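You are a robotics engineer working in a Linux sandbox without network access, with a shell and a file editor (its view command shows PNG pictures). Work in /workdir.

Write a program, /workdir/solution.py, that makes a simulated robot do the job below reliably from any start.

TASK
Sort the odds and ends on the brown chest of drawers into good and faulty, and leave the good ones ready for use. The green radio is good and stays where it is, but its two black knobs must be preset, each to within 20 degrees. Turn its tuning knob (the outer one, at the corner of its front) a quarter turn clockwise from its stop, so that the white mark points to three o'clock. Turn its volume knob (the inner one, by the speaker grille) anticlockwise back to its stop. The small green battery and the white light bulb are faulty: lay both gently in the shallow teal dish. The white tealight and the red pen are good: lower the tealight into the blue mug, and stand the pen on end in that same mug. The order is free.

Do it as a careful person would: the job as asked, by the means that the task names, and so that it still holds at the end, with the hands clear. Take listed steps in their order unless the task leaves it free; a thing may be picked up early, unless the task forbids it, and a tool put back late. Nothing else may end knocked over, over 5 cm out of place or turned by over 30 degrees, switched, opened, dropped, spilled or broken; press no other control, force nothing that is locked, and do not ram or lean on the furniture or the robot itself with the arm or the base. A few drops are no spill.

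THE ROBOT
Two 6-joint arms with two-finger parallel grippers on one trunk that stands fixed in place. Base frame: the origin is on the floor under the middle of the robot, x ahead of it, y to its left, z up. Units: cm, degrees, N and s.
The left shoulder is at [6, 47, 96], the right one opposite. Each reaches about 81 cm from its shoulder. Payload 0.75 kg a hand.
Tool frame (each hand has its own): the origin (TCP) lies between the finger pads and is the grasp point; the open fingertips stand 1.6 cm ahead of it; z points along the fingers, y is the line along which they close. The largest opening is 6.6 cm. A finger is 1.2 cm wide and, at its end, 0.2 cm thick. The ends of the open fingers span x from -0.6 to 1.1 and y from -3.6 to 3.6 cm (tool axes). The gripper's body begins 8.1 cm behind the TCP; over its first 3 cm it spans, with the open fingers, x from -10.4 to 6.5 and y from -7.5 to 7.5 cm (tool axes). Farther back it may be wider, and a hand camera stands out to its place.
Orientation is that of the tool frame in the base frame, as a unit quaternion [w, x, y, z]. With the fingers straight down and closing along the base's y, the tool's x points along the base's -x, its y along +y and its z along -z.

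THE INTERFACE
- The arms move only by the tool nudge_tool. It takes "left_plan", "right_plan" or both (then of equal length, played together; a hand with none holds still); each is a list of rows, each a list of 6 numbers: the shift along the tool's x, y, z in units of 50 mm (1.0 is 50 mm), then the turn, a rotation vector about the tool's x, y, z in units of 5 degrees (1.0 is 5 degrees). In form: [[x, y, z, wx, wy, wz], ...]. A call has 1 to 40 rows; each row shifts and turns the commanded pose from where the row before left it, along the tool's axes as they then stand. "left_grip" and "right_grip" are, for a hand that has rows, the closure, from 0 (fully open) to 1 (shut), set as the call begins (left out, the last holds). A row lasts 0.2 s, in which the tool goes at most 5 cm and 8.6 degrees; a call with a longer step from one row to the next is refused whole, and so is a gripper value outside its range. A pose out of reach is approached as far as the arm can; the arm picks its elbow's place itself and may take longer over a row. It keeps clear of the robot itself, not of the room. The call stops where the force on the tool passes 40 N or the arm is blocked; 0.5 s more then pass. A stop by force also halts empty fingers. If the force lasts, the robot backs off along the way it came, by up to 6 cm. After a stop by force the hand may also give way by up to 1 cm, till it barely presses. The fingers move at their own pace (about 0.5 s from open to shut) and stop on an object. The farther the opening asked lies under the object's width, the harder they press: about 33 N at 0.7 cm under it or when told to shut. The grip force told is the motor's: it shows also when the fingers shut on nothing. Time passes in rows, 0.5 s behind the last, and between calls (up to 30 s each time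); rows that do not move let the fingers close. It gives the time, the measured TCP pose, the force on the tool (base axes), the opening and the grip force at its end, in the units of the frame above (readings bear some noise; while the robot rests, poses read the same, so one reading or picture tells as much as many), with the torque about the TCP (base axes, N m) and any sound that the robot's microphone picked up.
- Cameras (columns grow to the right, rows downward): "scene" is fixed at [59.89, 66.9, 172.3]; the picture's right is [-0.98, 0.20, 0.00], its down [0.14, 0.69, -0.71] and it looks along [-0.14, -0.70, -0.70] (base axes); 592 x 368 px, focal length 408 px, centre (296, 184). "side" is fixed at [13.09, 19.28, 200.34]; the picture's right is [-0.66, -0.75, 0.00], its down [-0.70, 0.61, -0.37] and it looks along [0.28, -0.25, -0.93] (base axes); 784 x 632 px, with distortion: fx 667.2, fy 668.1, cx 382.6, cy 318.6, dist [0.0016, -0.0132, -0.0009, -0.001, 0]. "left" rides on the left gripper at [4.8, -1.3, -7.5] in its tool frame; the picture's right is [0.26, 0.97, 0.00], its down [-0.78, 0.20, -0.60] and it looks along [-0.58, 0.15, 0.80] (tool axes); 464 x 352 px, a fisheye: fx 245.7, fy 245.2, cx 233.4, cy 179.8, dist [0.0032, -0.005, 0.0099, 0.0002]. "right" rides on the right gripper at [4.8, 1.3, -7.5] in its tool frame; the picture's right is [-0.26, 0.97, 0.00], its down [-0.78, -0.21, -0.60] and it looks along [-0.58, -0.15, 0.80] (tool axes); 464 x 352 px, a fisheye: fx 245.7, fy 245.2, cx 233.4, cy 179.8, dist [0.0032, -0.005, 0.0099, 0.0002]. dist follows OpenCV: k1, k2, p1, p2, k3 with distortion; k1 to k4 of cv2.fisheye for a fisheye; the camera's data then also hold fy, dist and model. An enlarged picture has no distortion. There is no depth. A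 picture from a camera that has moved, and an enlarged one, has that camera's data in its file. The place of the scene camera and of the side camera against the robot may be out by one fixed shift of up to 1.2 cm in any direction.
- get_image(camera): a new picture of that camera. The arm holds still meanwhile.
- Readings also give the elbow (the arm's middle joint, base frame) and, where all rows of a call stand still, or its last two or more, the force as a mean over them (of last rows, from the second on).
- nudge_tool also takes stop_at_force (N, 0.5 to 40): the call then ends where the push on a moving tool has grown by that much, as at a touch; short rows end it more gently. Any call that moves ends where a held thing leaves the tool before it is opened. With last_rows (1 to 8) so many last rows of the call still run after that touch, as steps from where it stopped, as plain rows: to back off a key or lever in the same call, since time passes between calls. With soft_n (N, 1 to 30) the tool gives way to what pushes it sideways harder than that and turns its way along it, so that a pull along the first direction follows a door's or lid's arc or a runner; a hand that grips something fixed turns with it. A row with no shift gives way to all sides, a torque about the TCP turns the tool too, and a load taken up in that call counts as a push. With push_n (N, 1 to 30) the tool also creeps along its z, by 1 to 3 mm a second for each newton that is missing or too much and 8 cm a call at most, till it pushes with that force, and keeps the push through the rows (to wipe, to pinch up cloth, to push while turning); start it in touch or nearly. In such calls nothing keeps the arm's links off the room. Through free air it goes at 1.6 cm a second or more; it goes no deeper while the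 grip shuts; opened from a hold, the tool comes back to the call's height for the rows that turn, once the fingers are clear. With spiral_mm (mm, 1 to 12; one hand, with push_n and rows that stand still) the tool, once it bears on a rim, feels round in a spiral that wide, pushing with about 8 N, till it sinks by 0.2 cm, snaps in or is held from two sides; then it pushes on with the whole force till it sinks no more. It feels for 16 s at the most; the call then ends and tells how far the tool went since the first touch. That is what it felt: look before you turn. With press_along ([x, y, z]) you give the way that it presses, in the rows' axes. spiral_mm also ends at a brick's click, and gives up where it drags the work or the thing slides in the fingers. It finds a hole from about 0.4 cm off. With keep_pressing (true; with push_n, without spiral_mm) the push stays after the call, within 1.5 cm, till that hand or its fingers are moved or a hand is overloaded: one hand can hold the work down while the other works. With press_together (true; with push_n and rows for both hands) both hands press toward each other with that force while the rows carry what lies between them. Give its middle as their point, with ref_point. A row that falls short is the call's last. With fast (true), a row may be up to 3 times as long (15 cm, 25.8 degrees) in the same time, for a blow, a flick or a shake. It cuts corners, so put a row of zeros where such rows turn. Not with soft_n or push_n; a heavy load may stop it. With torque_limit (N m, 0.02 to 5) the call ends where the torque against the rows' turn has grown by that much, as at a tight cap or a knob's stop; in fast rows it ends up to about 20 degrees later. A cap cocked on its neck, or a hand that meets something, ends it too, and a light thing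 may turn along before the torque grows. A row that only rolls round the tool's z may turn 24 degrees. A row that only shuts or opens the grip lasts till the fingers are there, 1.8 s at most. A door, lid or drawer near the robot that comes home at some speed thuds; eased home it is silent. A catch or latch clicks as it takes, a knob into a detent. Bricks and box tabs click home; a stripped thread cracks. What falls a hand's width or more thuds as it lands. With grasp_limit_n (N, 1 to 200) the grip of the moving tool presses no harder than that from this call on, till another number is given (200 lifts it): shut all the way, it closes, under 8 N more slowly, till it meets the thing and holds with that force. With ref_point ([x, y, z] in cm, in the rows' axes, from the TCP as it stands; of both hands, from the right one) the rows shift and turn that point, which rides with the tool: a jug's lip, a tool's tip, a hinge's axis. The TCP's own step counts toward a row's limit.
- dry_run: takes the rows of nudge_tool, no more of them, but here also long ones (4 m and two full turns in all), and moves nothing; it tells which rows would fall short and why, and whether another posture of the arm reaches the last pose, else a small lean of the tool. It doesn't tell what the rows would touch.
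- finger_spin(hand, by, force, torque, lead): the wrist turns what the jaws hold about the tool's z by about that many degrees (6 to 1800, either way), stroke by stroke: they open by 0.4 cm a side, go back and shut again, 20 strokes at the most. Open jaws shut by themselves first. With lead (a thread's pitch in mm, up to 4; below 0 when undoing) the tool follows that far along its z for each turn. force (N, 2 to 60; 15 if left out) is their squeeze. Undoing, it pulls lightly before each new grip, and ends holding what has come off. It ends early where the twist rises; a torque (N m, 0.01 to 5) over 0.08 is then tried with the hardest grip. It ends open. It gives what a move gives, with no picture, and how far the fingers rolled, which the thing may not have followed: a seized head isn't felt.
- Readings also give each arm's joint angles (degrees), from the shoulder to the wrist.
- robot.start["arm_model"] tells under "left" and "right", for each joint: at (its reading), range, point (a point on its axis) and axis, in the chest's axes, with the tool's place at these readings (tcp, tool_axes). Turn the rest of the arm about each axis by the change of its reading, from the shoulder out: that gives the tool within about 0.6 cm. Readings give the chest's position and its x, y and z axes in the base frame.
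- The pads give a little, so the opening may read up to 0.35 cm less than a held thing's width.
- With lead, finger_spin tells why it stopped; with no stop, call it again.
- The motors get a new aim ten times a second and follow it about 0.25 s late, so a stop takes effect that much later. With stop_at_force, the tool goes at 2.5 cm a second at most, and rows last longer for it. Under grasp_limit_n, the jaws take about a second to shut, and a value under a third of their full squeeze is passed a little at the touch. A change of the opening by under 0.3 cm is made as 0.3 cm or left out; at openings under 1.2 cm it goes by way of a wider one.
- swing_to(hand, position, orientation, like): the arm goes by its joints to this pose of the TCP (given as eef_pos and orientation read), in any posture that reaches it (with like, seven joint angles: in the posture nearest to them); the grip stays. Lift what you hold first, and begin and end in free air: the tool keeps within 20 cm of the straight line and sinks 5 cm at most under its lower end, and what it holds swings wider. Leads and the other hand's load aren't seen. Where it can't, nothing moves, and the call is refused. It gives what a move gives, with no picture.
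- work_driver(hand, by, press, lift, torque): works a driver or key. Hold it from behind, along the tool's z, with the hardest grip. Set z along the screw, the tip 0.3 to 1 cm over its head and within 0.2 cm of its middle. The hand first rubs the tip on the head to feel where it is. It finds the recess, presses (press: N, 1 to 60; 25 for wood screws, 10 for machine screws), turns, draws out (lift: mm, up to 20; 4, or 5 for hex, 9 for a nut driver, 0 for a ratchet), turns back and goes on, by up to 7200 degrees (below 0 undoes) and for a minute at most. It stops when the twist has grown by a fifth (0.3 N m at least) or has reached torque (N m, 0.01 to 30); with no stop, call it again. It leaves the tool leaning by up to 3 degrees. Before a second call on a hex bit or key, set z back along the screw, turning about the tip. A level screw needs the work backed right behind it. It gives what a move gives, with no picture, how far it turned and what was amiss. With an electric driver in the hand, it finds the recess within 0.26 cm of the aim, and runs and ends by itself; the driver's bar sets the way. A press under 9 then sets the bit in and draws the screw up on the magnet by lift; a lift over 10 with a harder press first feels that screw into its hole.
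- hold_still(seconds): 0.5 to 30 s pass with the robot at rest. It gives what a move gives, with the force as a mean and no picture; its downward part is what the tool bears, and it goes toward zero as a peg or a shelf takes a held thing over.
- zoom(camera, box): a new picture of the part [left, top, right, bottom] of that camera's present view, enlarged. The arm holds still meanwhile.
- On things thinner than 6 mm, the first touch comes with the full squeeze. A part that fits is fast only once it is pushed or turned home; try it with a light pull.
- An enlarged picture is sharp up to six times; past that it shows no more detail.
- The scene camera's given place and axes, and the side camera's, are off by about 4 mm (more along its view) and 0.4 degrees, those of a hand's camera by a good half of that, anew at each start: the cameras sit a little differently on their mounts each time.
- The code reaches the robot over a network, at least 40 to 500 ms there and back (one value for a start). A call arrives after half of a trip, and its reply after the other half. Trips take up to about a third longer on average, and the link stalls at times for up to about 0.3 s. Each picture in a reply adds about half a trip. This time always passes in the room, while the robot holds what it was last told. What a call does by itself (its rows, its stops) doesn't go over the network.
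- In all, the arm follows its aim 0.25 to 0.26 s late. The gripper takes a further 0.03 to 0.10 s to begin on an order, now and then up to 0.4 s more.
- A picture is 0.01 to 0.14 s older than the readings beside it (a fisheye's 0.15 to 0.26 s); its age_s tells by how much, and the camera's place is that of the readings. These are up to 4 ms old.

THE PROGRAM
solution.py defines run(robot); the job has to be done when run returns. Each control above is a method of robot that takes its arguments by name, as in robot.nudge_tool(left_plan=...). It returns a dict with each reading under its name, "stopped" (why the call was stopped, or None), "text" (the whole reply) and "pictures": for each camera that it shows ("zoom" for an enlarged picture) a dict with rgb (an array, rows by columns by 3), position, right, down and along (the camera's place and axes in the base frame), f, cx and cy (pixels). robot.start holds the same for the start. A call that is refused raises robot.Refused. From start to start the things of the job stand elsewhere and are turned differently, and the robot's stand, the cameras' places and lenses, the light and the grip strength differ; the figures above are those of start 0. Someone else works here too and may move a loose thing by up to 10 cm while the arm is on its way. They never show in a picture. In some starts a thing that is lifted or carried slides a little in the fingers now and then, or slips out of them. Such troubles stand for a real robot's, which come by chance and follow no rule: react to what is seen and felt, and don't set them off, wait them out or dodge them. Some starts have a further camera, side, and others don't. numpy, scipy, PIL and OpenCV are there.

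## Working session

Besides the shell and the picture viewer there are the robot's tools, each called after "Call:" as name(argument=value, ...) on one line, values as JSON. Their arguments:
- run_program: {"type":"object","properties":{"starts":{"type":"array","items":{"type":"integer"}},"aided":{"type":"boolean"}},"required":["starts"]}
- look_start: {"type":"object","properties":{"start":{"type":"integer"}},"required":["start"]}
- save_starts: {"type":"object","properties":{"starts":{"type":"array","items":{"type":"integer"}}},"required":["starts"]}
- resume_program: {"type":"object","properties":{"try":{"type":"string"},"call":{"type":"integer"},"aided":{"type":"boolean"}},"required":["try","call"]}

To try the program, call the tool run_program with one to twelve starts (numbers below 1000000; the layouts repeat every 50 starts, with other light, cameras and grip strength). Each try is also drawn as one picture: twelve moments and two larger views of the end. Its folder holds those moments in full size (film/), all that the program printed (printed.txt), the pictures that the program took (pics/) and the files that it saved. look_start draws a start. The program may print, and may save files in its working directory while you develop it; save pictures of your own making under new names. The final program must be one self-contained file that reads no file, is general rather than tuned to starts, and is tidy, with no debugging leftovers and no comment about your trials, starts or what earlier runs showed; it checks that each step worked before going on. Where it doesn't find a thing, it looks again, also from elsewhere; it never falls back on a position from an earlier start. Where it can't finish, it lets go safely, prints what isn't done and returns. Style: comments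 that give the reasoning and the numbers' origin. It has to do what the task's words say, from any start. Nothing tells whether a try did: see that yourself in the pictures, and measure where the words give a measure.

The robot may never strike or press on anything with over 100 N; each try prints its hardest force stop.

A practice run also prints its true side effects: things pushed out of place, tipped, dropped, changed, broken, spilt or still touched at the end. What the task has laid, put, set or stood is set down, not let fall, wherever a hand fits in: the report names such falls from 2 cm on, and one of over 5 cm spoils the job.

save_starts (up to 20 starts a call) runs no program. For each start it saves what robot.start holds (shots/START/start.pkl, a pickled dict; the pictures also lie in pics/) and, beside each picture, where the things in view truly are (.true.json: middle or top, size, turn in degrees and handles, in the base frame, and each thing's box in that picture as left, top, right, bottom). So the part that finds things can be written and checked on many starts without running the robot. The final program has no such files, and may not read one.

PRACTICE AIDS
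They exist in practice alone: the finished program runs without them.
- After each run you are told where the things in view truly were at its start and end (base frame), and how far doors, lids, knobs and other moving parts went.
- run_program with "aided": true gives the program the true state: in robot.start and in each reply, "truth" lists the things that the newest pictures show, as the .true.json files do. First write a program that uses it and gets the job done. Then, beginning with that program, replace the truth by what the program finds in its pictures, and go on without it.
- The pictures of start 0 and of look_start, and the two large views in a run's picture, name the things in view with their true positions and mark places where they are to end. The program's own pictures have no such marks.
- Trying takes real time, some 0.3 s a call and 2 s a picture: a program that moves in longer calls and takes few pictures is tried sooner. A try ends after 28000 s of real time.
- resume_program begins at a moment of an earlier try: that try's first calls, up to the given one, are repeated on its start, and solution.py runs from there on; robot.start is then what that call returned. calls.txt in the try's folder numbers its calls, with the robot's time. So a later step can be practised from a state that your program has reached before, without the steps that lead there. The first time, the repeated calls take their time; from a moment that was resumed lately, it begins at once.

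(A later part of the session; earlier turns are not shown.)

```bash
cd /workdir; cat src/g_plan.py
```

```text
# -------------------------------------------------------------------- planning

# opening: of the fingers on the way down; force: the squeeze; widths: what the
# opening may read with the thing in it (the pads give up to 0.35 cm); above:
# how far back from the grasp the fingertips are clear of the thing's top;
# slack: how much wider the fingers open to let go.
Grip = namedtuple("Grip", "opening force widths above slack")

GRIPS = {
    "battery": Grip(3.4, 22, (0.9, 1.8), 2.0, 0.9),
    "bulb": Grip(OPEN, 18, (5.0, 6.3), 4.4, 0.9),
    "tealight": Grip(6.0, 18, (3.2, 4.1), 2.0, 0.6),
    "pen": Grip(3.0, 30, (0.55, 1.6), 1.9, 1.8),
}
THIN = ("battery", "pen")       # these are taken with the fingertips on the chest
HOVER = 5.0     # the first close look is taken this much farther back
FRONT = 21.0    # farther before the radio than this, the chest's front edge is near
LIFT = 2.5      # a thing is raised straight up by this much before it is carried off


class Room:
    """The known things as obstacles, frozen for one round of planning."""

    def __init__(self, world, without=()):
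        self.world = world
        self.solids = [(SOLIDS[name], world.pose(name)) for name in world.known - set(without)]
        if "radio" in world.known:
            self.solids.append(([WALL, NEXT_DOOR], frame(world.place("radio"))))
        if world.pen_stands:
            self.solids.append(([PEN_IN_MUG], world.pose("mug")))

    def clearance(self, pose, shape, table=False):
        """Room to spare round the hand. Unless table, the fingers and load may rest on it."""
        points, rooms = apply(pose, shape[0]), shape[1]
        distance = np.where(table | (rooms > 0.55), points[:, 2] - TABLE, np.inf)
        for solids, place in self.solids:
            distance = np.minimum(distance, solid_distance(solids, place, points))
        return np.min(distance - rooms)

    def cost(self, hand, poses, shape):
        """Strain and tightness of the worst of these poses; infinite if one can't be had."""
        cost = max(strain(self.world.joints(hand, pose)) for pose in poses)
        if cost < np.inf:
            spare = min(self.clearance(pose, shape) for pose in poses)
            cost += 3 * max(1 - spare, 0) ** 2 if spare > 0 else np.inf
        return cost


def plan_route(world, arm, goal):
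    """Joint angles that lead from where the arm is to the goal pose, clear of everything.

    The joints go evenly from start to end, which keeps the wrist within its
    range, while the hand is lifted over what is in the way or drawn in round it.
    A load is kept low and over the chest, so that it comes to no harm if it slips.
    """
    room, hand, shape = Room(world), arm.hand, arm.hull()
    if "mug" in world.known:
        room.solids.append(([FULL_MUG], world.pose("mug")))
    start, end = arm.joints, world.joints(hand, goal)
    count = 2 + int(np.max(np.abs(end - start) / [2, 2.2, 2.5, 6, 5, 7]) * (1.4 if arm.held else 1))
    steps = np.arange(count + 1)
    share = (1 - np.cos(np.pi * steps / count)) / 4 + steps / count / 2     # gentle at both ends

    def posture(step, lift, pull):
        """The joints at that step, with the wrist lifted and pulled toward the shoulder."""
        joints = start + share[step] * (end - start)
        wrist = wrist_of(forward(hand, joints)) - SHOULDERS[hand] + lift * UP
        radius = length(wrist[:2]) - pull * np.sin(np.pi * step / count)
        wrist[:2] = unit(wrist[:2]) * min(radius, np.sqrt(max(59.4 ** 2 - wrist[2] ** 2, 0)))
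        return np.concatenate([reach_to(hand, wrist + SHOULDERS[hand]), joints[3:]])

    @lru_cache(maxsize=None)
    def spare(*waypoint):
        return room.clearance(world.tool(hand, posture(*waypoint)), shape, table=True)

    def peril(path):
        x, _, z = np.array([origin(world.tool(hand, joints)) for joints in path]).T
        return z.mean() + z.max() / 2 + np.maximum(world.place("radio")[0] - FRONT - x, 0).max()

    # Near the ends there may be less room than is wanted on the way.
    wanted = np.minimum(spare(0, 0, 0) + 0.3 * steps, spare(count, 0, 0) + 0.3 * steps[::-1])
    wanted = np.minimum(wanted, 1.6 if arm.held else 3.0)
    paths = []
    for pull in (0, 6, 12, 20):
        lifts = np.where(steps % count, -9 if arm.held else 0, 0)
        for _ in range(35):     # raise the tight steps, and their neighbours to a slope of 1 cm a step
            lifts = np.max(lifts - np.abs(steps[:, None] - steps), axis=1)
            tight = [k for k in steps[1:-1] if spare(k, lifts[k], pull) < wanted[k]]
            lifts[tight] += 1
        way = ([(0, lift, pull) for lift in range(1, lifts[0])] + [(k, lifts[k], pull) for k in steps]
               + [(count, lift, pull) for lift in range(lifts[-1] - 1, 0, -1)])
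        if min(spare(*waypoint) for waypoint in way) > min(wanted.min(), 1.0) - 0.3:
            paths.append([posture(*waypoint) for waypoint in way] + [end])
            if not arm.held or lifts.max() <= 1:
                break
    if not paths:
        raise Trouble("no clear way for the hand")
    return min(paths, key=peril)


def seat(point, axes, width, lowest):
    """Tool pose with the pads' middle line through point and the fingertips down to lowest."""
    pose = frame(point - axes @ PAD_TIP, axes)
    height = apply(pose, fingers(width, [0]))[:, 2].min()
    return backed(pose, (height - lowest) / axes[2, 2])


def grasps(name):
    """Ways to take a thing, as (cost, tool pose in the thing's axes)."""
    opening = GRIPS[name].opening
    if name == "tealight":      # by the upper half of its wall, so that it hangs low
        for turn, lean, roll in product(range(0, 360, 15), range(-30, 41, 10), (-10, 0, 10)):
            yield ((lean / 22) ** 2 + (roll / 8) ** 2,
                   seat(UP * 1.0, aim(turn, lean, roll), 2 * TEALIGHT_R, 0.3))
    elif name == "bulb":        # across the globe where it is widest, the tips 1.2 cm past it
        centre = UP * GLOBE_R - 0.4 * BULB_AXIS
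        for turn, skew, lean, roll in product((0, 180), (-15, 0, 15), range(-36, 37, 12), range(-24, 25, 12)):
            axes = aim(turn + skew, lean, roll)
            yield ((lean / 30) ** 2 + (roll / 25) ** 2 + (skew / 14) ** 2,
                   frame(centre - axes @ (PAD_TIP - [0, 0, 1.2]), axes))
    elif name == "battery":     # a skew one turns square as the fingers close
        for turn, skew, lean, roll in product((0, 180), (-18, 0, 18), range(-40, 41, 10), range(-18, 19, 6)):
            yield ((lean / 35) ** 2 + (roll / 11) ** 2 + (skew / 15) ** 2,
                   seat(UP * BATTERY_R, aim(turn + skew, lean, roll), opening, 0))
    else:
        # Pen: 11 cm from the end it will stand on, as the mug is 8.8 deep. The
        # fingers lean toward that end, so they slant down once it is upright.
        for foot, span, flip, lean, roll in product((PEN_TIP, PEN_BUTTON), (10.3, 11, 11.8), (0, 180),
                                                    range(20, 56, 7), (-10, -5, 0, 5, 10)):
            axes = aim(0 if foot > 0 else 180, lean, roll) @ rot_z(flip)
            point = np.array([foot - np.sign(foot) * span, 0, PEN_R])
            yield (((lean - 36) / 16) ** 2 + (roll / 6) ** 2 + abs(span - 11) / 3 + 0.8 * (foot < 0),
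                   seat(point, axes, opening, 0))


def gripped(name, tool):
    """Pose in tool axes that a thing takes as the pads centre it and turn it square."""
    grip = invert(tool)
    point, axis = apply(grip, AXES[name][0]), grip[:3, :3] @ AXES[name][1]
    if name != "bulb":      # a ball stays as it lies
        point = point + axis * ((PAD_TIP - point) @ axis)
        turn = rot(np.degrees(np.cross(axis, unit(axis * [1, 0, 1]))))
        grip = frame(point, turn) @ frame(-point) @ grip
    return shifted(grip, point * [0, -1, 0])


# Poses of a thing: it is lowered from drop above entry, then moved over to rest.
Place = namedtuple("Place", "cost entry rest drop")


def resting_places(world, name, grip):
    """Where a thing held so may be set down in its goal."""
    turns = range(0, 360, 15)
    floor = world.place("dish") + DISH_FLOOR * UP
    if name == "battery":   # along the dish's side, to leave the middle for the bulb
        for turn, side in product(turns, (-3.9, -3.0, 3.0, 3.9)):
            pose = frame(floor + side * heading(turn + 90), rot_z(turn))
            yield Place(3.9 - abs(side), pose, pose, 3.8)
    elif name == "bulb":
        for turn, side in product(turns, (-2.6, -1.6, -0.8, 0, 0.8, 1.6, 2.6)):
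            pose = frame(floor - BULB_MIDDLE * heading(turn) + side * heading(turn + 90), rot_z(turn))
            yield Place((side / 2) ** 2, pose, pose, 3.8)
    elif name == "tealight":
        depth, offset = deepest_in_mug(grip)
        for turn in turns:
            pose = frame(world.place("mug") + (MUG_H - depth) * UP + rot_z(turn) @ offset, rot_z(turn))
            yield Place(0, pose, pose, depth + 1.5)
    else:
        # The pen's foot goes down between tealight and wall, and then eases the
        # tealight over. With its foot near the middle it leans steadily on the rim.
        foot = PEN_TIP if origin(invert(grip))[0] < 2 else PEN_BUTTON
        for side, turn in product(range(0, 360, 45), turns):
            edge = TEALIGHT_R + world.tealight_offset @ heading(side)
            if MUG_FLAT - edge > 1.0:
                entry, rest = (standing_pen(world, foot, turn, side, radius)
                               for radius in ((edge + MUG_FLAT) / 2, 1.4))
                yield Place(max(2.2 - (MUG_FLAT - edge), 0), entry, rest, MUG_H + 1.0)


def standing_pen(world, foot, turn, side, radius):
    """The pen with its foot that far from the mug's middle, leaning to 0.3 cm from that side's rim."""
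    tilt = np.degrees((MUG_BORE - PEN_R - 0.3 - radius) / (MUG_H - MUG_FLOOR))
    axes = rot(tilt * heading(side + 90)) @ rot_z(turn) @ rot_y(90 * np.sign(foot))
    point = world.place("mug") + radius * heading(side) + (MUG_FLOOR - 0.15) * UP    # to be sure it bears
    return frame(point - axes @ (foot, 0, PEN_R), axes)


def free_places(world, name, hand):
    """Places before the radio where one hand can leave a thing for the other."""
    if name in world.taken:     # as a last resort it goes back to where it was
        yield Place(20, world.pose(name), world.pose(name), 2.5)
    toward_other = -np.sign(SHOULDERS[hand][1])
    for back, side, turn in product((13, 17, 21), (-10, -5, 0, 4, 8), range(0, 360, 30)):
        pose = frame((world.place("radio")[0] - back, side * toward_other, TABLE), rot_z(turn))
        yield Place((8 - side) / 4, pose, pose, 2.5)


def deepest_in_mug(grip):
    """How far under the rim the tealight's foot can go, and its offset from the middle.

    The fingers widen toward their roots, so the rim stops them after 2 to 3 cm.
    """
    tool = invert(grip)
    points = apply(tool, fingers(2 * TEALIGHT_R, np.arange(0, 5, 0.1)))
    offset = tool[:3, 2] * [1, 1, 0] * 1.6
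    wide = length((points + offset)[:, :2]) > MUG_BORE - 0.15
    return points[wide, 2].min(), offset


def best_placing(room, hand, name, grip, goal, near=None, limit=np.inf):
    """The easiest place for a thing held so, as poses of the tool, if one costs under limit.

    Without a goal, a free place is sought. Given the pose near, those that
    take little movement from it are preferred.
    """
    places = resting_places(room.world, name, grip) if goal else free_places(room.world, name, hand)
    shape = hull(GRIPS[name].widths[1] + 0.3, apply(grip, SKINS[name]))
    options, best = [], None
    for cost, entry, rest, drop in places:
        entry, rest = entry @ invert(grip), rest @ invert(grip)
        if near is not None:
            cost += apart(entry, near) / 2
        if length(wrist_of(entry) - SHOULDERS[hand]) < UPPER_ARM + FOREARM:
            options.append((cost + strain(room.world.joints(hand, entry)), Place(cost, entry, rest, drop)))
    for least, place in sorted(options, key=lambda option: option[0]):
        if least >= limit - 0.1:
            break
        way = [shifted(place.entry, share * place.drop * UP) for share in (1, 0.5, 0)] + [place.rest]
        if name == "tealight" and goal:     # its last 3 cm are fitted to the mug already
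            way[1:] = [shifted(place.entry, 3 * UP)]
        cost = place.cost + room.cost(hand, way, shape)
        if cost < limit:
            best, limit = place._replace(cost=cost), cost
    return best


def plan_placing(world, arm, goal, near=None):
    """Where to set down the held thing; one that can't be laid level goes one end first."""
    room, name = Room(world), arm.held
    middle, skin = AXES[name][0], SKINS[name]
    for tilt in [0] if goal == "mug" else (0, 12, -12, 24, -24, 36, -36):
        tipped = frame(middle, rot_y(tilt)) @ frame(-middle)
        tipped = shifted(tipped, (skin[:, 2].min() - apply(tipped, skin)[:, 2].min()) * UP)
        placing = best_placing(room, arm.hand, name, arm.grip @ invert(tipped), goal, near)
        if placing:
            return placing
    return None


Plan = namedtuple("Plan", "cost hand grasp")


def plan_transfer(world, name, goal):
    """The best hand and grasp to take a thing to the goal, or else to a free place."""
    room, thing, above = Room(world, [name]), world.pose(name), GRIPS[name].above
    shape, best, limit = hull(GRIPS[name].opening), None, np.inf
    options = [(cost + strain(world.joints(hand, thing @ grasp)), cost, hand, grasp)
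               for cost, grasp in grasps(name) for hand in HANDS]
    for least, cost, hand, grasp in sorted(options, key=lambda option: option[0]):
        if least >= limit - 0.4:
            break
        way_in = [backed(thing @ grasp, back) for back in (0, above, above + HOVER)]
        cost += room.cost(hand, way_in + [shifted(thing @ grasp, LIFT * UP)], shape)
        placing = cost < limit - 0.2 and best_placing(room, hand, name, gripped(name, grasp), goal,
                                                      limit=limit - cost)
        if placing:
            limit = cost + placing.cost
            best = Plan(limit, hand, grasp)
    return best


def plan_view(world, arms, busy, target, wanted, distance, tolerance):
    """The best of these arms and its pose to see the target from about the wanted direction.

    The line of sight passes just over the fingertips, where the view is free.
    """
    room, options = Room(world), []
    for turn, lean, spin in product(range(-90, 91, 15), range(0, 73, 9), range(-150, 151, 30)):
        axes = aim(turn, lean) @ rot_z(spin)
        sight = axes @ unit(np.array([-0.33, 0, 1]))
        cost = (np.degrees(length(sight - unit(np.array(wanted, float)))) / tolerance) ** 2
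        for arm in arms if cost < 9 else ():
            pose = frame(target - distance * sight - axes @ origin(arm.mount), axes)
            options.append((cost + strain(world.joints(arm.hand, pose)) + 0.8 * (arm is not busy), arm, pose))
    for cost, arm, pose in sorted(options, key=lambda option: option[0]):
        if cost < np.inf and room.clearance(pose, arm.hull(OPEN), table=True) > 2:
            return arm, pose
    raise Trouble("no place to look from")


def plan_vantage(world, arm, view, goal, hover, tried):
    """The pose nearest to hover from which the camera shows the goal past the fingers and their load.

    The view is a recent one of that camera; places close to those tried are left
    out. In case the load slips, it should stay low and away from the chest's edges.
    """
    middle = world.place("radio") - [10, 0, 0]
    outline = apply(world.pose(goal), np.concatenate([part[0][::3] for part in LOOKS[goal].parts]))
    shifts = [0 * UP] + [far * heading(turn) for far in (5, 9, 14) for turn in range(0, 360, 45)]
    room, shape, options = Room(world), arm.hull(), []
    for shift, rise, pitch in product(shifts, (0, 4), (-30, -15, 0, 15, 30)):
        pose = nudged(hover, np.concatenate([shift + rise * UP, pitch * hover[:3, 1]]))
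        view.pose = pose @ arm.mount
        unseen = max(0.7 - view.shows(view.project(outline)).mean(), 0)
        outward = max(length(origin(hover) + shift - middle) - length(origin(hover) - middle), 0)
        if all(length(origin(pose) - origin(other)) > 6 for other in tried):
            options.append((15 * unseen + length(shift) / 7 + outward / 3 + rise / 2 + abs(pitch) / 25
                            + strain(world.joints(arm.hand, pose)) / 2, pose))
    return next((pose for cost, pose in sorted(options, key=lambda option: option[0])
                 if cost < np.inf and room.clearance(pose, shape, table=True) > 0.5), hover)


def knob_pose(world, knob, pitch, turn):
    """Tool pose that holds a knob, pitched down and then turned clockwise about its axis.

    The pads' middle line meets the axis 0.55 cm off the radio's front, which
    leaves the tips 0.3 cm clear of it and 1 cm of the knob between them.
    """
    axes = rot_x(turn) @ aim(0, 90 - pitch)
    return world.pose("radio") @ frame(KNOBS[knob] - [0.55, 0, 0] - axes @ PAD_TIP, axes)


KNOB_OPENING, KNOB_FORCE, KNOB_ABOVE = 3.9, 10, 2.6
Stroke = namedtuple("Stroke", "cost hand pitch first last")


def plan_stroke(world, knob, angle, busy):
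    """The best hand, pitch and part of the circle for turning a knob by angle or part of it."""
    room, shape, best = Room(world), hull(KNOB_OPENING), Stroke(np.inf, None, None, None, None)
    turns = np.arange(-60, 61, 5)
    for hand, pitch in product(HANDS, (26, 32, 38, 44)):
        costs = []
        for turn in turns:
            pose = knob_pose(world, knob, pitch, turn)
            costs.append(room.cost(hand, [backed(pose, back) for back in (0.8, KNOB_ABOVE + 3)], shape))
        for part in (1, 0.66, 0.4):
            span = max(int(np.ceil(abs(angle) * part / 5)), 1)
            for k in range(len(turns) - span):
                cost = (max(costs[k:k + span + 1]) + ((pitch - 32) / 12) ** 2 + 4 * (1 - part)
                        + (hand != busy) * 0.8 + abs(turns[k] + 2.5 * span) / 60)
                if cost < best.cost:
                    first = turns[k] if angle > 0 else turns[k + span]
                    best = Stroke(cost, hand, pitch, first, first + angle * part)
    return best
```

```bash
cd /workdir; cat src/f_arm.py
```

```text
# ---------------------------------------------------------------- moving an arm

class Trouble(Exception):
    """A step didn't work; the job looks again and starts that part anew."""


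# The joints stick, so each comes to rest short of its command. These are the
# measured readings less the commands (degrees) after moving down and after
# moving up. The shoulder's grow with the wrist's reach beyond 45 cm.
LAG = np.array([[0.05, 1.7, 0.6, 0.2, 0.25, 0.1], [-0.05, -0.7, -0.3, 0.0, -0.25, -0.15]])
SHOULDER_LAG_PER_CM = np.array([0.051, 0.016])
STRETCHED = 55      # under this elbow angle, friction reads as 30 N and more at the tool


def read_pose(reply, hand):
    w, *axis = reply[hand + "_orientation"]
    turn = unit(np.array(axis)) * 2 * np.degrees(np.arctan2(length(axis), w))
    return frame(reply[hand + "_eef_pos"], rot(turn))


class Arm:
    """One arm: moves to true poses by commanding ahead of the joints' lag."""

    def __init__(self, robot, world, hand):
        self.robot, self.world, self.hand = robot, world, hand
        self.command = read_pose(robot.start, hand)
        self.joints = inverse(hand, self.command)
        self.width, self.squeeze = robot.start[hand + "_width"], 0.0
        self.bears = False          # whether the tool or its load presses down on something
        self.way = np.ones(6)       # how each joint last went: -1 or 1
        self.lags = LAG.copy()      # kept up to date from each move
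        self.held = None            # name of the thing in the hand
        self.grip = None            # its pose in tool axes
        self.given_mount = invert(self.command) @ camera_pose(robot.start["pictures"][hand])
        self.mount = self.given_mount
        self.mount_covariance = np.diag(np.square([0.23] * 3 + [0.23] * 3))

    @property
    def pose(self):
        return self.world.tool(self.hand, self.joints)

    def hull(self, width=None):
        load = apply(self.grip, SKINS[self.held]) if self.held else ()
        return hull(self.width if width is None else width, load)

    def both_lags(self, joints):
        reach = length((wrist_of(forward(self.hand, joints)) - SHOULDERS[self.hand])[:2])
        return self.lags + np.outer(SHOULDER_LAG_PER_CM, np.eye(6)[1]) * (reach - 45)

    def lag(self, joints):
        """How far the joints will rest from their command, going the way they go now."""
        return np.where(self.way < 0, *self.both_lags(joints))

    def follow(self, path, free=True, **options):
        """Run through these joint angles and check that the arm and its load got there.

        The lag is learnt only from free moves, not where the tool bears on something.
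        """
        start = self.joints
        for _ in range(5):
            before, stopped = self.pose, self.play(path, **options)
            if self.held and self.width < GRIPS[self.held].widths[0]:
                raise Trouble(f"the {self.held} slipped out of the hand")
            # At full stretch the joints' friction alone can read as 40 N.
            # Unlike an obstacle it lets the arm get on, so the move is taken up again.
            by_force = stopped and "force" in stopped
            if not (by_force and self.joints[2] < STRETCHED and apart(self.pose, before) > 0.15):
                break
            path = path[length(np.subtract(path, self.joints)).argmin():]
        if stopped:
            raise Trouble(f"the {self.hand} arm was stopped: {stopped}")
        if free and not self.bears:
            self.learn_lag(self.joints - start)

    def play(self, path, **options):
        """Command these joint angles, a row or so for each; returns why that was stopped."""
        furthest, commands = self.joints, [self.command]
        for joints in path:
            self.way = np.where((joints - furthest) * self.way < -0.12, -self.way, self.way)  # 1 mm
            furthest = np.where((joints - furthest) * self.way > 0, joints, furthest)
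            commands += line(commands[-1], forward(self.hand, joints - self.lag(joints)), 2.7)
        commands.append(commands[-1])
        for first in range(0, len(commands) - 1, 40):
            stopped = self.send(commands[first:first + 41], **options)
            if stopped:
                return stopped
        return None

    def learn_lag(self, travel):
        """Take over most of what the last move showed; the rest is noise."""
        excess = self.joints - inverse(self.hand, self.command) - self.lag(self.joints)
        # A joint that hasn't moved tells only that it needs a harder push.
        excess = np.clip(excess, -1.5, 1.5) * ((np.abs(travel) > 0.2) | (excess * self.way < 0))
        # A new posture changes the load, which shifts the lag for the other way too.
        other = 0.4 * min(np.abs(travel).max() / 20, 1)
        self.lags += excess * np.where([self.way < 0, self.way > 0], 0.75, other)

    def send(self, commands, grip=None, **options):
        """One call of nudge_tool along these commanded poses; returns why it was stopped."""
        steps = [invert(before) @ after for before, after in zip(commands, commands[1:])]
        options[self.hand + "_plan"] = [
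            (np.concatenate([origin(step), rotvec(step[:3, :3])]) / 5).tolist() for step in steps]
        if grip is not None:
            options[self.hand + "_grip"] = float(np.clip(1 - grip / OPEN, 0, 1))
        reply = self.robot.nudge_tool(**options)
        read = read_pose(reply, self.hand)
        self.joints = inverse(self.hand, read)
        self.width, self.squeeze = reply[self.hand + "_width"], reply[self.hand + "_grasp_force"]
        self.bears = reply[self.hand + "_ft_force"][2] > 13     # friction alone shows up to 11 N
        if not reply["stopped"]:
            self.command = commands[-1]
        elif "the measured one" in reply["stopped"]:
            self.command = read
        else:       # the command lies as far along the rows as the tool got
            along = [pose for pair in zip(commands, commands[1:]) for pose in line(*pair, 0.2)]
            self.command = min(along, key=lambda pose: apart(pose, read))
        return reply["stopped"]

    def straight(self, goal, step=0.8, **options):
        """Move the tool along a straight line, step cm a row."""
        path = [self.world.joints(self.hand, pose) for pose in line(self.pose, goal, step)]
        if np.abs(np.diff([self.joints] + path, axis=0)).max() > 30:
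            raise Trouble("the wrist would have to flip")
        self.follow(path, **options)

    def settle(self, goal, tolerance=0.2, step=0.8, **options):
        """Move straight to a pose and correct until the fingertips are there."""
        self.straight(goal, step, **options)
        for _ in range(3):
            if self.bears or length(apply(self.pose, PAD_TIP) - apply(goal, PAD_TIP)) < tolerance:
                break
            self.straight(goal, step)

    def touch_down(self, goal):
        """Set the fingertips on what they should just meet at the goal, without leaning on it.

        Aiming 0.3 cm too low makes sure of the touch and presses with a few newtons only.
        """
        self.straight(shifted(goal, -0.3 * UP), 0.3, free=False)
        self.ease()

    def ease(self):
        """Take the pressure off what the tool has run into: command the middle of the lags."""
        self.send([self.command, forward(self.hand, self.joints - self.both_lags(self.joints).mean(0))])

    def set_opening(self, width, force=200):
        """Open or shut the fingers where they are; 200 N lifts the limit on the squeeze."""
        for _ in range(4):      # under a limit the jaws can take longer than one call
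            before = self.width
            stopped = self.send([self.command] * 4, grip=width, grasp_limit_n=force)
            if abs(self.width - width) < 0.15 or (abs(self.width - before) < 0.05 and not stopped):
                break

    def view(self, picture):
        """The hand camera's picture with the fingers and their load blanked out."""
        view = View(picture)
        self.joints = view.joints = inverse(self.hand, view.given @ invert(self.given_mount))
        view.pose = self.mount
        if self.width > OPEN - 0.1:
            self.calibrate_mount(view)
        view.pose = view.mount = self.mount
        for side in (1, -1):
            view.cover(finger(side, self.width, (0, 4, 9)))
        if self.held:
            self.measure_grip(view)
            view.cover(apply(self.grip, SKINS[self.held]))
        return view

    def measure_grip(self, view):
        """Follow the held thing by sight: it may slide along the pads and pivot between them."""
        parts, lever = LOOKS[self.held].parts, np.eye(6)
        lever[:3, 3:] = np.radians(np.cross(np.eye(3), origin(self.grip) - PAD_TIP)).T
        expected, to_beat = self.grip, 0.7
        for slide in (0.5, 1.25):   # a long slide counts only if it fits far better than a short one
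            spread = lever @ np.diag(np.square([slide, 0.1, slide, 2, 20 * slide, 2])) @ lever.T
            start = snap(view, parts, expected, spread, 1.6 * slide)[1]
            fit = fit_outline(view, parts, expected, spread, start, lambda points: points[:, 2] < -4)
            if fit.shown > 0.25 and fit.match > to_beat and fit.surprise < 22:
                self.grip = fit.pose
            to_beat = max(to_beat, fit.match + 0.25)

    def outline(self):
        """Points round the hand, the forearm and the upper arm, as three convex clouds."""
        elbow = rot_z(self.joints[0]) @ rot_y(self.joints[1] + CRANK) @ UP * UPPER_ARM + SHOULDERS[self.hand]
        ball, pose = lathe(UP, arc(5, -90, 90, 5), count=8), self.pose
        links = [np.concatenate([ball + elbow, ball + end]) for end in (wrist_of(pose), SHOULDERS[self.hand])]
        return [apply(pose, hull(self.width)[0])] + links

    def calibrate_mount(self, view):
        """Correct the camera's place on the hand by where it sees the fingers."""
        parts = [(finger(side, OPEN, (0, 4)), "dark", 60) for side in (1, -1)]
        spread = self.mount_covariance + np.diag(np.square([0.02] * 6))
        start = snap(view, parts, np.eye(4), spread, 2.5 * np.sqrt(spread[0, 0]))[1]
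        fit = fit_outline(view, parts, np.eye(4), spread, start, lambda points: points[:, 2] < -2)
        if fit.match > 0.6 and fit.surprise < 22:
            self.mount, self.mount_covariance = invert(fit.pose) @ self.mount, fit.covariance
```

```bash
cd /workdir; cat src/h_job.py
```

```text
# ---------------------------------------------------------------------- the job

GOALS = {"battery": "dish", "bulb": "dish", "tealight": "mug", "pen": "mug"}
# Where the white marks are to point, clockwise from 12 o'clock, where the stops are.
PRESETS = {"tuning": 90.0, "volume": 0.0}
# The pen comes last, as it stands in the way of the tealight and may of the
# knobs. Then the dish is checked once more, and what failed there is tried anew.
ORDER = ("battery", "bulb", "tealight", "knobs", "pen", "battery", "bulb")
ATTEMPTS = 8
# Lines of sight, as cm ahead and to the left for each cm down.
SLANTS = ((0.45, 0), (0.2, -0.45), (0.2, 0.45), (-0.2, 0))


class Job:
    """The steps of the job. One arm works at a time; the other waits before its shoulder."""

    def __init__(self, robot):
        self.robot, self.world = robot, World()
        self.arms = {hand: Arm(robot, self.world, hand) for hand in HANDS}
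        self.fixed = [camera for camera in ("scene", "side") if camera in robot.start["pictures"]]
        self.busy = None    # the arm that is out over the chest
        self.failed_searches = 0

    @property
    def held(self):
        return self.busy and self.busy.held

    # -- getting about

    def park(self, arm):
        if arm:
            rest = frame(SHOULDERS[arm.hand] + [22, 0, 18], DOWN)
            arm.follow(plan_route(self.world, arm, rest), grip=OPEN, grasp_limit_n=200)
        self.busy = None

    def go(self, arm, goal, **options):
        """Bring an arm to a pose by a clear way."""
        if self.busy is not arm:
            self.park(self.busy)
        self.busy = arm
        if apart(goal, arm.pose) < 2:
            arm.straight(goal, **options)
        else:
            arm.follow(plan_route(self.world, arm, goal), **options)

    # -- looking

    def look(self, camera, picture=None):
        """Learn from a new picture; returns its view, with the things found in it as seen."""
        picture = picture or self.robot.get_image(camera=camera)["pictures"][camera]
        if camera in HANDS:
            view = self.arms[camera].view(picture)
        else:
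            view = View(picture)
            for arm in self.arms.values():
                for cloud in arm.outline():
                    view.cover(cloud)
        view.seen = self.world.absorb(camera, view)
        return view

    def look_at(self, target, wanted=(0.4, 0, -1), distance=26, tolerance=25, hands=HANDS):
        """Take an empty hand to where its camera shows the target, and look."""
        arms = [self.arms[hand] for hand in hands]
        arm, pose = plan_view(self.world, arms, self.busy, target, wanted, distance, tolerance)
        self.go(arm, pose, grip=OPEN, grasp_limit_n=200)
        return self.look(arm.hand)

    def watch(self, arm, goal):
        """The hand camera's view. If the goal doesn't show in it, the fixed cameras look for it."""
        view = self.look(arm.hand)
        for camera in self.fixed if goal and goal not in view.seen else ():
            self.look(camera)
        return view

    def survey(self):
        """Look over the chest with every camera, which also calibrates the arms."""
        for camera in self.fixed:
            self.look(camera, self.robot.start["pictures"][camera])
        for arm in self.arms.values():
            self.park(arm)
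        for camera in self.fixed:
            self.look(camera)
        for hand, side in (("left", 1), ("right", -1)):
            for y in (28, 14, 2):
                self.look_at(np.array([46, side * y, TABLE]), (0.45, -0.25 * side, -1), 36, hands=[hand])

    def locate(self, name):
        """Search for a thing until it has been seen, unless its place is known."""
        world = self.world
        if not world.found(name):
            self.park(self.busy)
        for camera in self.fixed:
            if not world.found(name):
                self.look(camera)
        looks = [(target, SLANTS[self.failed_searches % len(SLANTS)])
                 for target in block((40, 56), (-36, -18, 0, 18, 34), [TABLE])]
        if name in world.known:     # first from all sides where it was, then outward from there
            last = world.place(name)
            looks.sort(key=lambda look: length(look[0] - last))
            looks = [(last, slant) for slant in SLANTS] + looks
        for target, slant in looks:
            if not world.found(name):
                self.look_at(target, (*slant, -1), 34, 18)
        if not world.found(name):
            self.failed_searches += 1       # the next looks from another side
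            raise Trouble(f"the {name} wasn't found")

    # -- things

    def transfer(self, name):
        """Bring a thing to its goal and see that it is there."""
        for _ in range(3):      # more than once only if it is put down on the way
            if not self.held:
                if self.has_arrived(name):
                    return
                self.pick(name)
            self.set_down(self.busy, GOALS[name])
        if not self.has_arrived(name):
            raise Trouble(f"the {name} isn't in the {GOALS[name]}")

    def has_arrived(self, name):
        """Whether a new look shows the thing in its goal. If not, its place is found."""
        world, goal = self.world, GOALS[name]
        for needed in ("radio", goal):
            self.locate(needed)
        if goal == "mug" and not world.found(name):     # let go or lost, perhaps over the mug
            there = self.seen_in_mug(name)
            world.pen_stands |= there and name == "pen"
            if there:
                world.take(name)
                return True
            if name in world.taken:
                world.lose(name, world.pose("mug"))
        elif name in world.known and world.in_dish(world.place(name)):
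            if name not in self.look_at(world.place(name), (0.15, 0, -1), 24).seen:
                world.missing.add(name)
        self.locate(name)
        return goal == "dish" and world.in_dish(world.place(name))

    def seen_in_mug(self, name):
        """Look into the mug from several places before giving up.

        The tealight shows only from right above; the pen is seen end on from there.
        """
        world = self.world
        for count, slant in enumerate([(0, 0), (0.25, 0)] if name == "tealight" else SLANTS):
            distance = 24 + 3 * count if name == "tealight" else 30
            view = self.look_at(world.place("mug") + UP, (*slant, -1), distance, 11)
            if "mug" in view.seen and (pen_in_mug if name == "pen" else tealight_in_mug)(view, world):
                return True
        return False

    def pick(self, name):
        """Take a thing with the hand and grasp that suit its goal, and raise it."""
        world, grip = self.world, GRIPS[name]
        plan = (plan_transfer(world, name, GOALS[name]) or plan_transfer(world, name, None))
        if not plan:
            raise Trouble(f"no hand can take the {name}")
        arm, planned = self.arms[plan.hand], world.pose(name)

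        def grasp(back):
            pose = world.pose(name)
            if name == "tealight":      # it looks the same all round
                pose[:3, :3] = planned[:3, :3]
            return backed(pose @ plan.grasp, back)

        def check():
            if name not in self.look(arm.hand).seen:
                world.missing.add(name)
                raise Trouble(f"the {name} isn't where it was")
            if apart(grasp(0), planned @ plan.grasp) > 2.2:
                raise Trouble(f"the {name} has been moved")

        self.go(arm, grasp(grip.above + HOVER), grip=grip.opening, grasp_limit_n=200)
        check()
        arm.settle(grasp(grip.above), 0.3)
        check()
        arm.settle(grasp(0.6), step=0.5)
        if arm.bears:
            world.loosen(name, 1.0, 10)
            raise Trouble(f"the fingers met something beside the {name}")
        if name in THIN:
            # A rolled hand's lower fingertip rises as it closes, so it goes down a second time.
            arm.touch_down(grasp(0))
            arm.set_opening(grip.widths[1])
            rise = (grip.opening - arm.width) / 2 * abs(arm.pose[2, 1])
            arm.touch_down(shifted(arm.pose, -rise * UP))
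            tool = seat(apply(arm.pose, PAD_TIP), arm.pose[:3, :3], arm.width, world.place(name)[2])
        else:
            arm.straight(grasp(0), 0.3, free=False)
            tool = arm.pose
        arm.set_opening(0, grip.force)
        if not grip.widths[0] <= arm.width <= grip.widths[1]:
            world.loosen(name, 1.0, 10)
            raise Trouble(f"the fingers missed the {name}")
        arm.held, arm.grip = name, gripped(name, invert(world.pose(name)) @ tool)
        world.take(name)
        arm.straight(shifted(arm.pose, LIFT * UP), 0.5, free=False)

    def set_down(self, arm, goal):
        """Lower the held thing into the goal or, if that can't be done, onto a free place."""
        placing = goal and self.approach(arm, goal)
        if not placing:
            goal, placing = None, self.approach(arm, None)
        if not placing:
            raise Trouble(f"there is no place for the {arm.held}")
        self.lower(arm, goal, placing)
        self.release(arm, goal, placing)

    def approach(self, arm, goal):
        """Carry the held thing toward its place until a look from close by confirms the plan."""
        view, tried = self.look(arm.hand), []
        placing = plan_placing(self.world, arm, goal)
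        for _ in range(6):
            if not placing:
                break
            hover, planned = shifted(placing.entry, placing.drop * UP), placing.entry
            self.go(arm, plan_vantage(self.world, arm, view, goal, hover, tried) if goal else hover)
            view = self.watch(arm, goal)
            seen = not goal or goal in view.seen
            if not seen:
                tried.append(arm.pose)
            placing = plan_placing(self.world, arm, goal, planned)
            if seen and placing and apart(placing.entry, planned) < 2.5:
                return placing
        return None

    def lower(self, arm, goal, placing):
        """Come down in stages and check the aim on the way, twice for the narrow mug."""
        self.go(arm, shifted(placing.entry, placing.drop * UP))
        for height in {"mug": (placing.drop, 2.4), "dish": (placing.drop,), None: ()}[goal]:
            arm.settle(shifted(placing.entry, height * UP), 0.25, 0.6)
            if arm.bears:
                raise Trouble(f"the {arm.held} met the {goal}'s rim")
            self.watch(arm, goal)
            planned, placing = placing.entry, plan_placing(self.world, arm, goal, placing.entry)
            if not placing or apart(placing.entry, planned) > 2.5 or not self.world.found(goal):
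                raise Trouble(f"the {goal} or the {arm.held} has moved")
        arm.settle(shifted(placing.entry, 0.8 * UP), 0.2, 0.4)
        for pose in (shifted(placing.entry, 0.3 * UP), placing.rest):
            if not arm.bears:
                arm.straight(pose, 0.25, free=False)
        if arm.bears:
            arm.ease()
        # A thing that has slid in the fingers touches down early; the tealight must be past the rim.
        if arm.pose[2, 3] - placing.rest[2, 3] > (1.2 if arm.held == "tealight" else 2.2):
            raise Trouble(f"the {arm.held} met something on its way down")

    def release(self, arm, goal, placing):
        """Open just enough to let go, and draw the fingers out without touching anything."""
        name, pose, width = arm.held, arm.pose, arm.width
        arm.set_opening(min(width + GRIPS[name].slack, OPEN))
        if arm.width < width + 0.15 or arm.squeeze > 8:
            raise Trouble("the fingers didn't open")
        arm.held = None
        if goal != "mug":
            self.world.put(name, pose @ arm.grip)
            arm.straight(shifted(backed(pose, 2.0), 3.5 * UP), 0.5, free=False)
        elif name == "tealight":    # it has left the fingers, which may now close
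            arm.straight(shifted(pose, placing.drop * UP), 0.4, free=False, grip=2.0)
        else:
            self.world.pen_stands = True
            arm.straight(backed(pose, 7), 0.5, free=False)

    # -- knobs

    def preset_knobs(self):
        """Turn the knobs stroke by stroke until one look shows both marks pointing right."""
        self.locate("radio")
        world = self.world
        for _ in range(10):
            between = apply(world.pose("radio"), np.mean(list(KNOBS.values()), 0))
            view = self.look_at(between, (1, 0, -0.3), 19, 14)
            # The knobs' range is 270 degrees, so a mark is never deep in the last quarter.
            errors = {knob: PRESETS[knob] - (read_mark(view, world, knob) + 45) % 360 + 45 for knob in KNOBS}
            wrong = [knob for knob in KNOBS if abs(errors[knob]) > 7]
            if not wrong:
                return
            self.stroke(wrong[0], float(np.clip(errors[wrong[0]], -52, 52)))
        raise Trouble("the knobs don't follow")

    def stroke(self, knob, angle):
        """Grip a knob, roll the hand about its axis and let go."""
        world = self.world
        plan = plan_stroke(world, knob, angle, self.busy and self.busy.hand)
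        if plan.hand is None:
            raise Trouble(f"no hand can get at the {knob} knob")
        arm = self.arms[plan.hand]

        def hold(turn, back=0.0):
            return backed(knob_pose(world, knob, plan.pitch, turn), back)

        self.go(arm, hold(plan.first, KNOB_ABOVE + 3), grip=KNOB_OPENING, grasp_limit_n=200)
        for back in (KNOB_ABOVE, 1.4):      # the last leaves the tips just before the knob
            if "radio" not in self.look(arm.hand).seen:
                raise Trouble("the radio isn't where it was")
            arm.settle(hold(plan.first, back), 0.25, 0.5)
        arm.straight(hold(plan.first), 0.4, free=False)
        arm.set_opening(0, KNOB_FORCE)
        if abs(arm.width - 2 * KNOB_R) > 0.5:
            raise Trouble(f"the fingers missed the {knob} knob")
        turns = np.linspace(plan.first, plan.last, 3 + int(abs(plan.last - plan.first) / 2.5))
        arm.follow([world.joints(arm.hand, hold(turn)) for turn in turns[1:]], free=False)
        arm.set_opening(KNOB_OPENING)
        arm.straight(hold(plan.last, KNOB_ABOVE + 3), 0.6, free=False)

    # -- when something goes wrong

    def attempt(self, step, *arguments):
        """Try a step until it works; returns whether it did."""
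        for count in range(ATTEMPTS):
            try:
                if count:
                    self.recover()
                step(*arguments)
                return True
            except (Trouble, self.robot.Refused) as trouble:
                print(f"Trouble: {trouble}.")
        return False

    def recover(self):
        """Get the working hand clear, and note where a thing that it lost may lie."""
        arm, world = self.busy, self.world
        if arm:
            arm.lags = LAG.copy()       # they may have been learnt against an obstacle
        if self.held:
            arm.set_opening(0, GRIPS[arm.held].force)
            if arm.width < GRIPS[arm.held].widths[0]:
                world.lose(arm.held, arm.pose @ arm.grip)
                arm.held = None
        if self.held:
            load = apply(arm.pose @ arm.grip, SKINS[arm.held])
            in_mug = length((load - world.place("mug"))[:, :2]).min() < MUG_R + 1
            rise = TABLE + (MUG_H if in_mug else DISH_H) + 2 - load[:, 2].min()
            arm.straight(shifted(arm.pose, max(rise, 0) * UP), free=False)
        elif arm:
            arm.set_opening(min(arm.width + 1.2, OPEN))
            if Room(world).clearance(arm.pose, arm.hull(), table=True) < 2:
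                arm.straight(backed(arm.pose, 3), free=False)

    def let_go(self):
        """Leave the hand empty after a step that was given up."""
        self.attempt(self.recover)
        for step in (self.set_aside, self.lay_down):
            if self.held:
                self.attempt(step)

    def set_aside(self):
        if self.held:
            self.set_down(self.busy, None)

    def lay_down(self):
        """The last resort: lower the load straight down until it rests on something, and open."""
        arm = self.busy
        if arm.held:
            height = apply(arm.pose @ arm.grip, SKINS[arm.held])[:, 2].min() - TABLE
            for pose in line(arm.pose, shifted(arm.pose, -height * UP), 0.5):
                if not arm.bears:
                    arm.straight(pose, free=False)
            self.release(arm, None, None)


def run(robot):
    job, done = Job(robot), {}
    job.attempt(job.survey)
    for part in ORDER:
        done[part] = job.attempt(job.preset_knobs) if part == "knobs" else job.attempt(job.transfer, part)
        if not done[part]:
            job.let_go()
        if job.held:    # the arm won't move or the fingers won't open
            break
    else:
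        job.attempt(job.park, job.busy)
    undone = sorted(part for part in set(ORDER) if not done.get(part))
    print("Not done: " + ", ".join(undone) if undone else "All done.")
```

```bash
cd /workdir; cat src/a_head.py src/b_things.py; cat sub.py
```

```text
"""Sort the odds and ends on the chest of drawers and preset the radio's knobs.

Things are found by their colour and measured by fitting their outlines. One
Kalman filter holds their places together with the errors of the arms' readings
and of the cameras, so every picture also calibrates the robot. Grasps and
routes are searched against simple solids of the things and of the hand. Each
step is checked by sight or by the grip's opening and repeated if it failed.

Units are cm, degrees and N; poses are 4 x 4 matrices in the base frame.
"""
from collections import namedtuple
from functools import lru_cache
from itertools import product

import cv2
import numpy as np

# -------------------------------------------------------------------- geometry

UP = np.array([0.0, 0.0, 1.0])
DOWN = np.diag([-1.0, 1.0, -1.0])   # tool axes with the fingers straight down


def rot(vector):
    """Rotation matrix of a rotation vector."""
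    return cv2.Rodrigues(np.radians(np.asarray(vector, float)))[0]


def rotvec(matrix):
    return np.degrees(cv2.Rodrigues(np.ascontiguousarray(matrix))[0][:, 0])


def rot_x(angle):
    return rot([angle, 0, 0])


def rot_y(angle):
    return rot([0, angle, 0])


def rot_z(angle):
    return rot([0, 0, angle])


def heading(angle):
    return rot_z(angle)[:, 0]


def bearing(vector):
    return np.degrees(np.arctan2(vector[1], vector[0]))


def length(vectors):
    return np.linalg.norm(vectors, axis=-1)


def unit(vectors):
    return vectors / (length(vectors)[..., None] + 1e-9)


def frame(position, axes=np.eye(3)):
    pose = np.eye(4)
    pose[:3, :3], pose[:3, 3] = axes, position
    return pose


def origin(pose):
    return pose[:3, 3]


def invert(pose):
    return frame(-origin(pose) @ pose[:3, :3], pose[:3, :3].T)


def apply(pose, points):
    return np.asarray(points) @ pose[:3, :3].T + origin(pose)


def shifted(pose, shift):
    return frame(origin(pose) + shift, pose[:3, :3])


def nudged(pose, change):
    """The pose shifted by change[:3] and turned about its origin by change[3:]."""
    return frame(origin(pose) + change[:3], rot(change[3:]) @ pose[:3, :3])


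def difference(pose, base):
    """The change that nudges base into pose."""
    return np.concatenate([origin(pose) - origin(base), rotvec(pose[:3, :3] @ base[:3, :3].T)])


def apart(pose, other):
    """Distance between two poses; a turn counts by what it moves a point 9 cm away."""
    return length(difference(pose, other) * [1, 1, 1, 0.15, 0.15, 0.15])


def line(start, end, step=1.0):
    """Poses from start to end, at most step cm and 3 * step degrees apart."""
    change = difference(end, start)
    count = 1 + int(max(length(change[:3]), length(change[3:]) / 3) / step)
    return [nudged(start, change * (k + 1) / count) for k in range(count)]


def block(xs, ys, zs):
    return np.array(list(product(xs, ys, zs)), float)


def lathe(axis, profile, centre=(0, 0, 0), count=48):
    """Points on a solid of revolution; profile lists (place along the axis, radius)."""
    axis = np.array(axis, float)
    across = unit(np.cross(axis, [0.1, 0.9, 0.4]))
    angles = np.linspace(0, 2 * np.pi, count, endpoint=False)[:, None]
    ring = np.cos(angles) * across + np.sin(angles) * np.cross(axis, across)
    return np.concatenate([centre + axis * s + ring * r for s, r in profile])


def arc(radius, first, last, count):
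    """Profile of a ball between two latitudes."""
    angles = np.radians(np.linspace(first, last, count))
    return list(zip(radius * np.sin(angles), radius * np.cos(angles)))


# ------------------------------------------------------------------ the things
# Sizes were measured by fitting outlines to the hand cameras' pictures. A
# thing's origin lies on what it stands on, its x axis along its length.

TABLE = 86.0                            # height of the chest's top
TEALIGHT_R, TEALIGHT_H = 1.88, 1.5
BATTERY_R = 0.7
PEN_R, PEN_TIP, PEN_BUTTON = 0.5, 9.25, -4.95   # ends, from the red barrel's middle
GLOBE_R, BULB_MIDDLE = 2.9, -2.3        # the bulb's origin is under its globe
BULB_AXIS = rot_y(-13)[:, 0]            # it rests on its cap, 13 degrees off level
MUG_R, MUG_BORE, MUG_FLAT, MUG_H, MUG_FLOOR = 3.95, 3.5, 3.2, 9.5, 0.7
DISH_R, DISH_H, DISH_FLOOR = 7.2, 3.1, 0.6
KNOB_R, KNOB_LENGTH, MARK_HEIGHT = 1.28, 1.45, 1.82
# The radio's origin is under the middle of its front; its x axis points into it.
KNOBS = {"tuning": np.array([0, -9.9, 5.6]), "volume": np.array([0, -5.2, 5.6])}

# parts: convex pieces as (points, the tone that sets them off, outline samples);
# level, area: height and size (cm2) of the thing's patch of colour;
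# turns: the headings to try for it (None: the long axis of that patch);
# match: share of its outline that must lie on edges for it to count as found.
Look = namedtuple("Look", "parts level area turns match")

RADIO_BODY = (block((1.7, 6.7), (-11.07, 11.07), (2.95, 13.57))[:, None]
              + lathe(UP, arc(1.8, -90, 90, 7), count=12)).reshape(-1, 3)
RADIO_PARTS = [(RADIO_BODY, "green", 90),
               (block([-0.1], (-10.88, -4.28), (9.94, 13.05)), "black", 40),    # display
               (block([-0.1], (-1.97, 11.09), (2.95, 13.55)), "black", 50)]       # grille
RADIO_PARTS += [(lathe([-1, 0, 0], [(0, KNOB_R), (KNOB_LENGTH, KNOB_R)], pivot), "black", 36)
                for pivot in KNOBS.values()]
BULB_PROFILE = [(-5.13, 1.5), (-1.16, 2.92), (3.02, 0)] + arc(GLOBE_R, -10, 75, 10)

# Big things come first: they fix the camera's pose for the small ones.
LOOKS = {
    "radio": Look(RADIO_PARTS, 9.0, 330, (-12, 0, 12), 0.66),
    "dish": Look([(lathe(UP, [(0, 5.2), (1, 6.6), (2.9, DISH_R)]), "teal", 80)],
                 2.2, 170, [0], 0.7),
    "mug": Look([(lathe(UP, [(0, 3.45), (1, 3.72), (9.3, 4.05)]), "blue", 50),
                 (lathe(UP, [(MUG_H, 3.86)]), "white", 60)], 5.0, 35, [0], 0.64),
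    "coaster": Look([(lathe(UP, [(0, 4.96), (0.6, 4.96)]), "cork", 50)], 0.5, 80, [0], 0.8),
    "bulb": Look([(lathe(BULB_AXIS, BULB_PROFILE, UP * GLOBE_R), "white", 60)],
                 2.7, 42, range(0, 360, 30), 0.76),
    "tealight": Look([(lathe(UP, [(TEALIGHT_H, TEALIGHT_R)]), "white", 40)],
                     TEALIGHT_H, 11, [0], 0.88),
    "pen": Look([(lathe([1, 0, 0], [(-4, 0.35), (-3.5, PEN_R), (4, PEN_R)], UP * PEN_R),
                  "red", 60)], PEN_R, 8, None, 0.76),
    "battery": Look([(lathe([1, 0, 0], [(-1.95, BATTERY_R), (1.95, BATTERY_R)], UP * BATTERY_R),
                      "green", 40)], BATTERY_R, 6, None, 0.68),
}

# Solids to keep clear of: a box between two corners, padded all round. A
# "round" one is given in (radius, 0, height), which makes it a disc or a ring.
Solid = namedtuple("Solid", "low high pad round", defaults=(0.0, False))

SOLIDS = {
    "radio": [Solid((1.5, -11.4, 1.5), (7.1, 11.4, 13.9), 1.5),
              Solid((3.3, -10, 15), (7.5, 10, 19.2))],              # handle and aerial
    "dish": [Solid((6.7, 0, 0), (DISH_R, 0, DISH_H), round=True)],
    "mug": [Solid((MUG_BORE, 0, 0), (MUG_R, 0, MUG_H), round=True),
            Solid((4.4, -0.3, 2.2), (7.2, 0.3, 8.3), 0.5)],         # handle
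    "coaster": [Solid((0, 0, 0), (5, 0, 0.6), round=True)],
    "bulb": [Solid((-0.8, 0, GLOBE_R), (0, 0, GLOBE_R), GLOBE_R),
             Solid((-6, 0, 1.4), (-3, 0, 1.9), 1.6)],
    "tealight": [Solid((0, 0, 0), (TEALIGHT_R, 0, TEALIGHT_H), round=True)],
    "pen": [Solid((PEN_BUTTON + PEN_R, 0, PEN_R), (PEN_TIP - PEN_R, 0, PEN_R), PEN_R)],
    "battery": [Solid((-2.3, 0, BATTERY_R), (2.3, 0, BATTERY_R), BATTERY_R)],
}
WALL = Solid((16, -200, -100), (50, 200, 200))      # behind the radio, in its frame
# The lower cabinet to the right of the chest, with a lid over what stands on it.
NEXT_DOOR = Solid((-8, -200, -100), (50, -58, 18))
FULL_MUG = Solid((0, 0, 0), (MUG_R, 0, MUG_H), round=True)
PEN_IN_MUG = Solid((0, 0, MUG_H), (6, 0, 14.5), round=True)     # whichever way it leans

# A point on the axis of each thing that gets carried, and that axis.
AXES = {"battery": (UP * BATTERY_R, heading(0)), "bulb": (UP * GLOBE_R, BULB_AXIS),
        "tealight": (UP, UP), "pen": (UP * PEN_R, heading(0))}
# Points on its surface.
SKINS = {
    "battery": lathe([1, 0, 0], [(s, BATTERY_R) for s in (-2.9, -1, 1, 2.9)], UP * BATTERY_R, 6),
    "bulb": lathe(BULB_AXIS, [(-7.3, 1.2), (-5.1, 1.5), (-3.2, 2.2)] + arc(GLOBE_R, -25, 80, 5),
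                  UP * GLOBE_R, 10),
    "tealight": lathe(UP, [(0, TEALIGHT_R), (TEALIGHT_H, TEALIGHT_R)], count=10),
    "pen": lathe([1, 0, 0], [(s, 0.4) for s in np.linspace(PEN_BUTTON, PEN_TIP, 15)], UP * PEN_R, 4),
}


def solid_distance(solids, pose, points):
    """Distance of each point from the solids at that pose; below 0 inside."""
    local = (points - origin(pose)) @ pose[:3, :3]
    nearest = np.full(local.shape[:-1], np.inf)
    for solid in solids:
        at = local
        if solid.round:
            at = local * [0, 0, 1] + length(local[..., :2])[..., None] * [1, 0, 0]
        beyond = np.maximum(solid.low - at, at - solid.high)
        nearest = np.minimum(nearest, length(np.maximum(beyond, 0)) - solid.pad)
    return nearest


def sub(p,*pairs):
    p='/workdir/src/'+p;s=open(p).read()
    for a,b in pairs:
        assert s.count(a)==1,(p,a,s.count(a))
        s=s.replace(a,b)
    open(p,'w').write(s)
def between(p,a,b,new):
    p='/workdir/src/'+p;s=open(p).read();i=s.index(a);j=s.index(b,i) if b else len(s)
    open(p,'w').write(s[:i]+new+s[j:])
```

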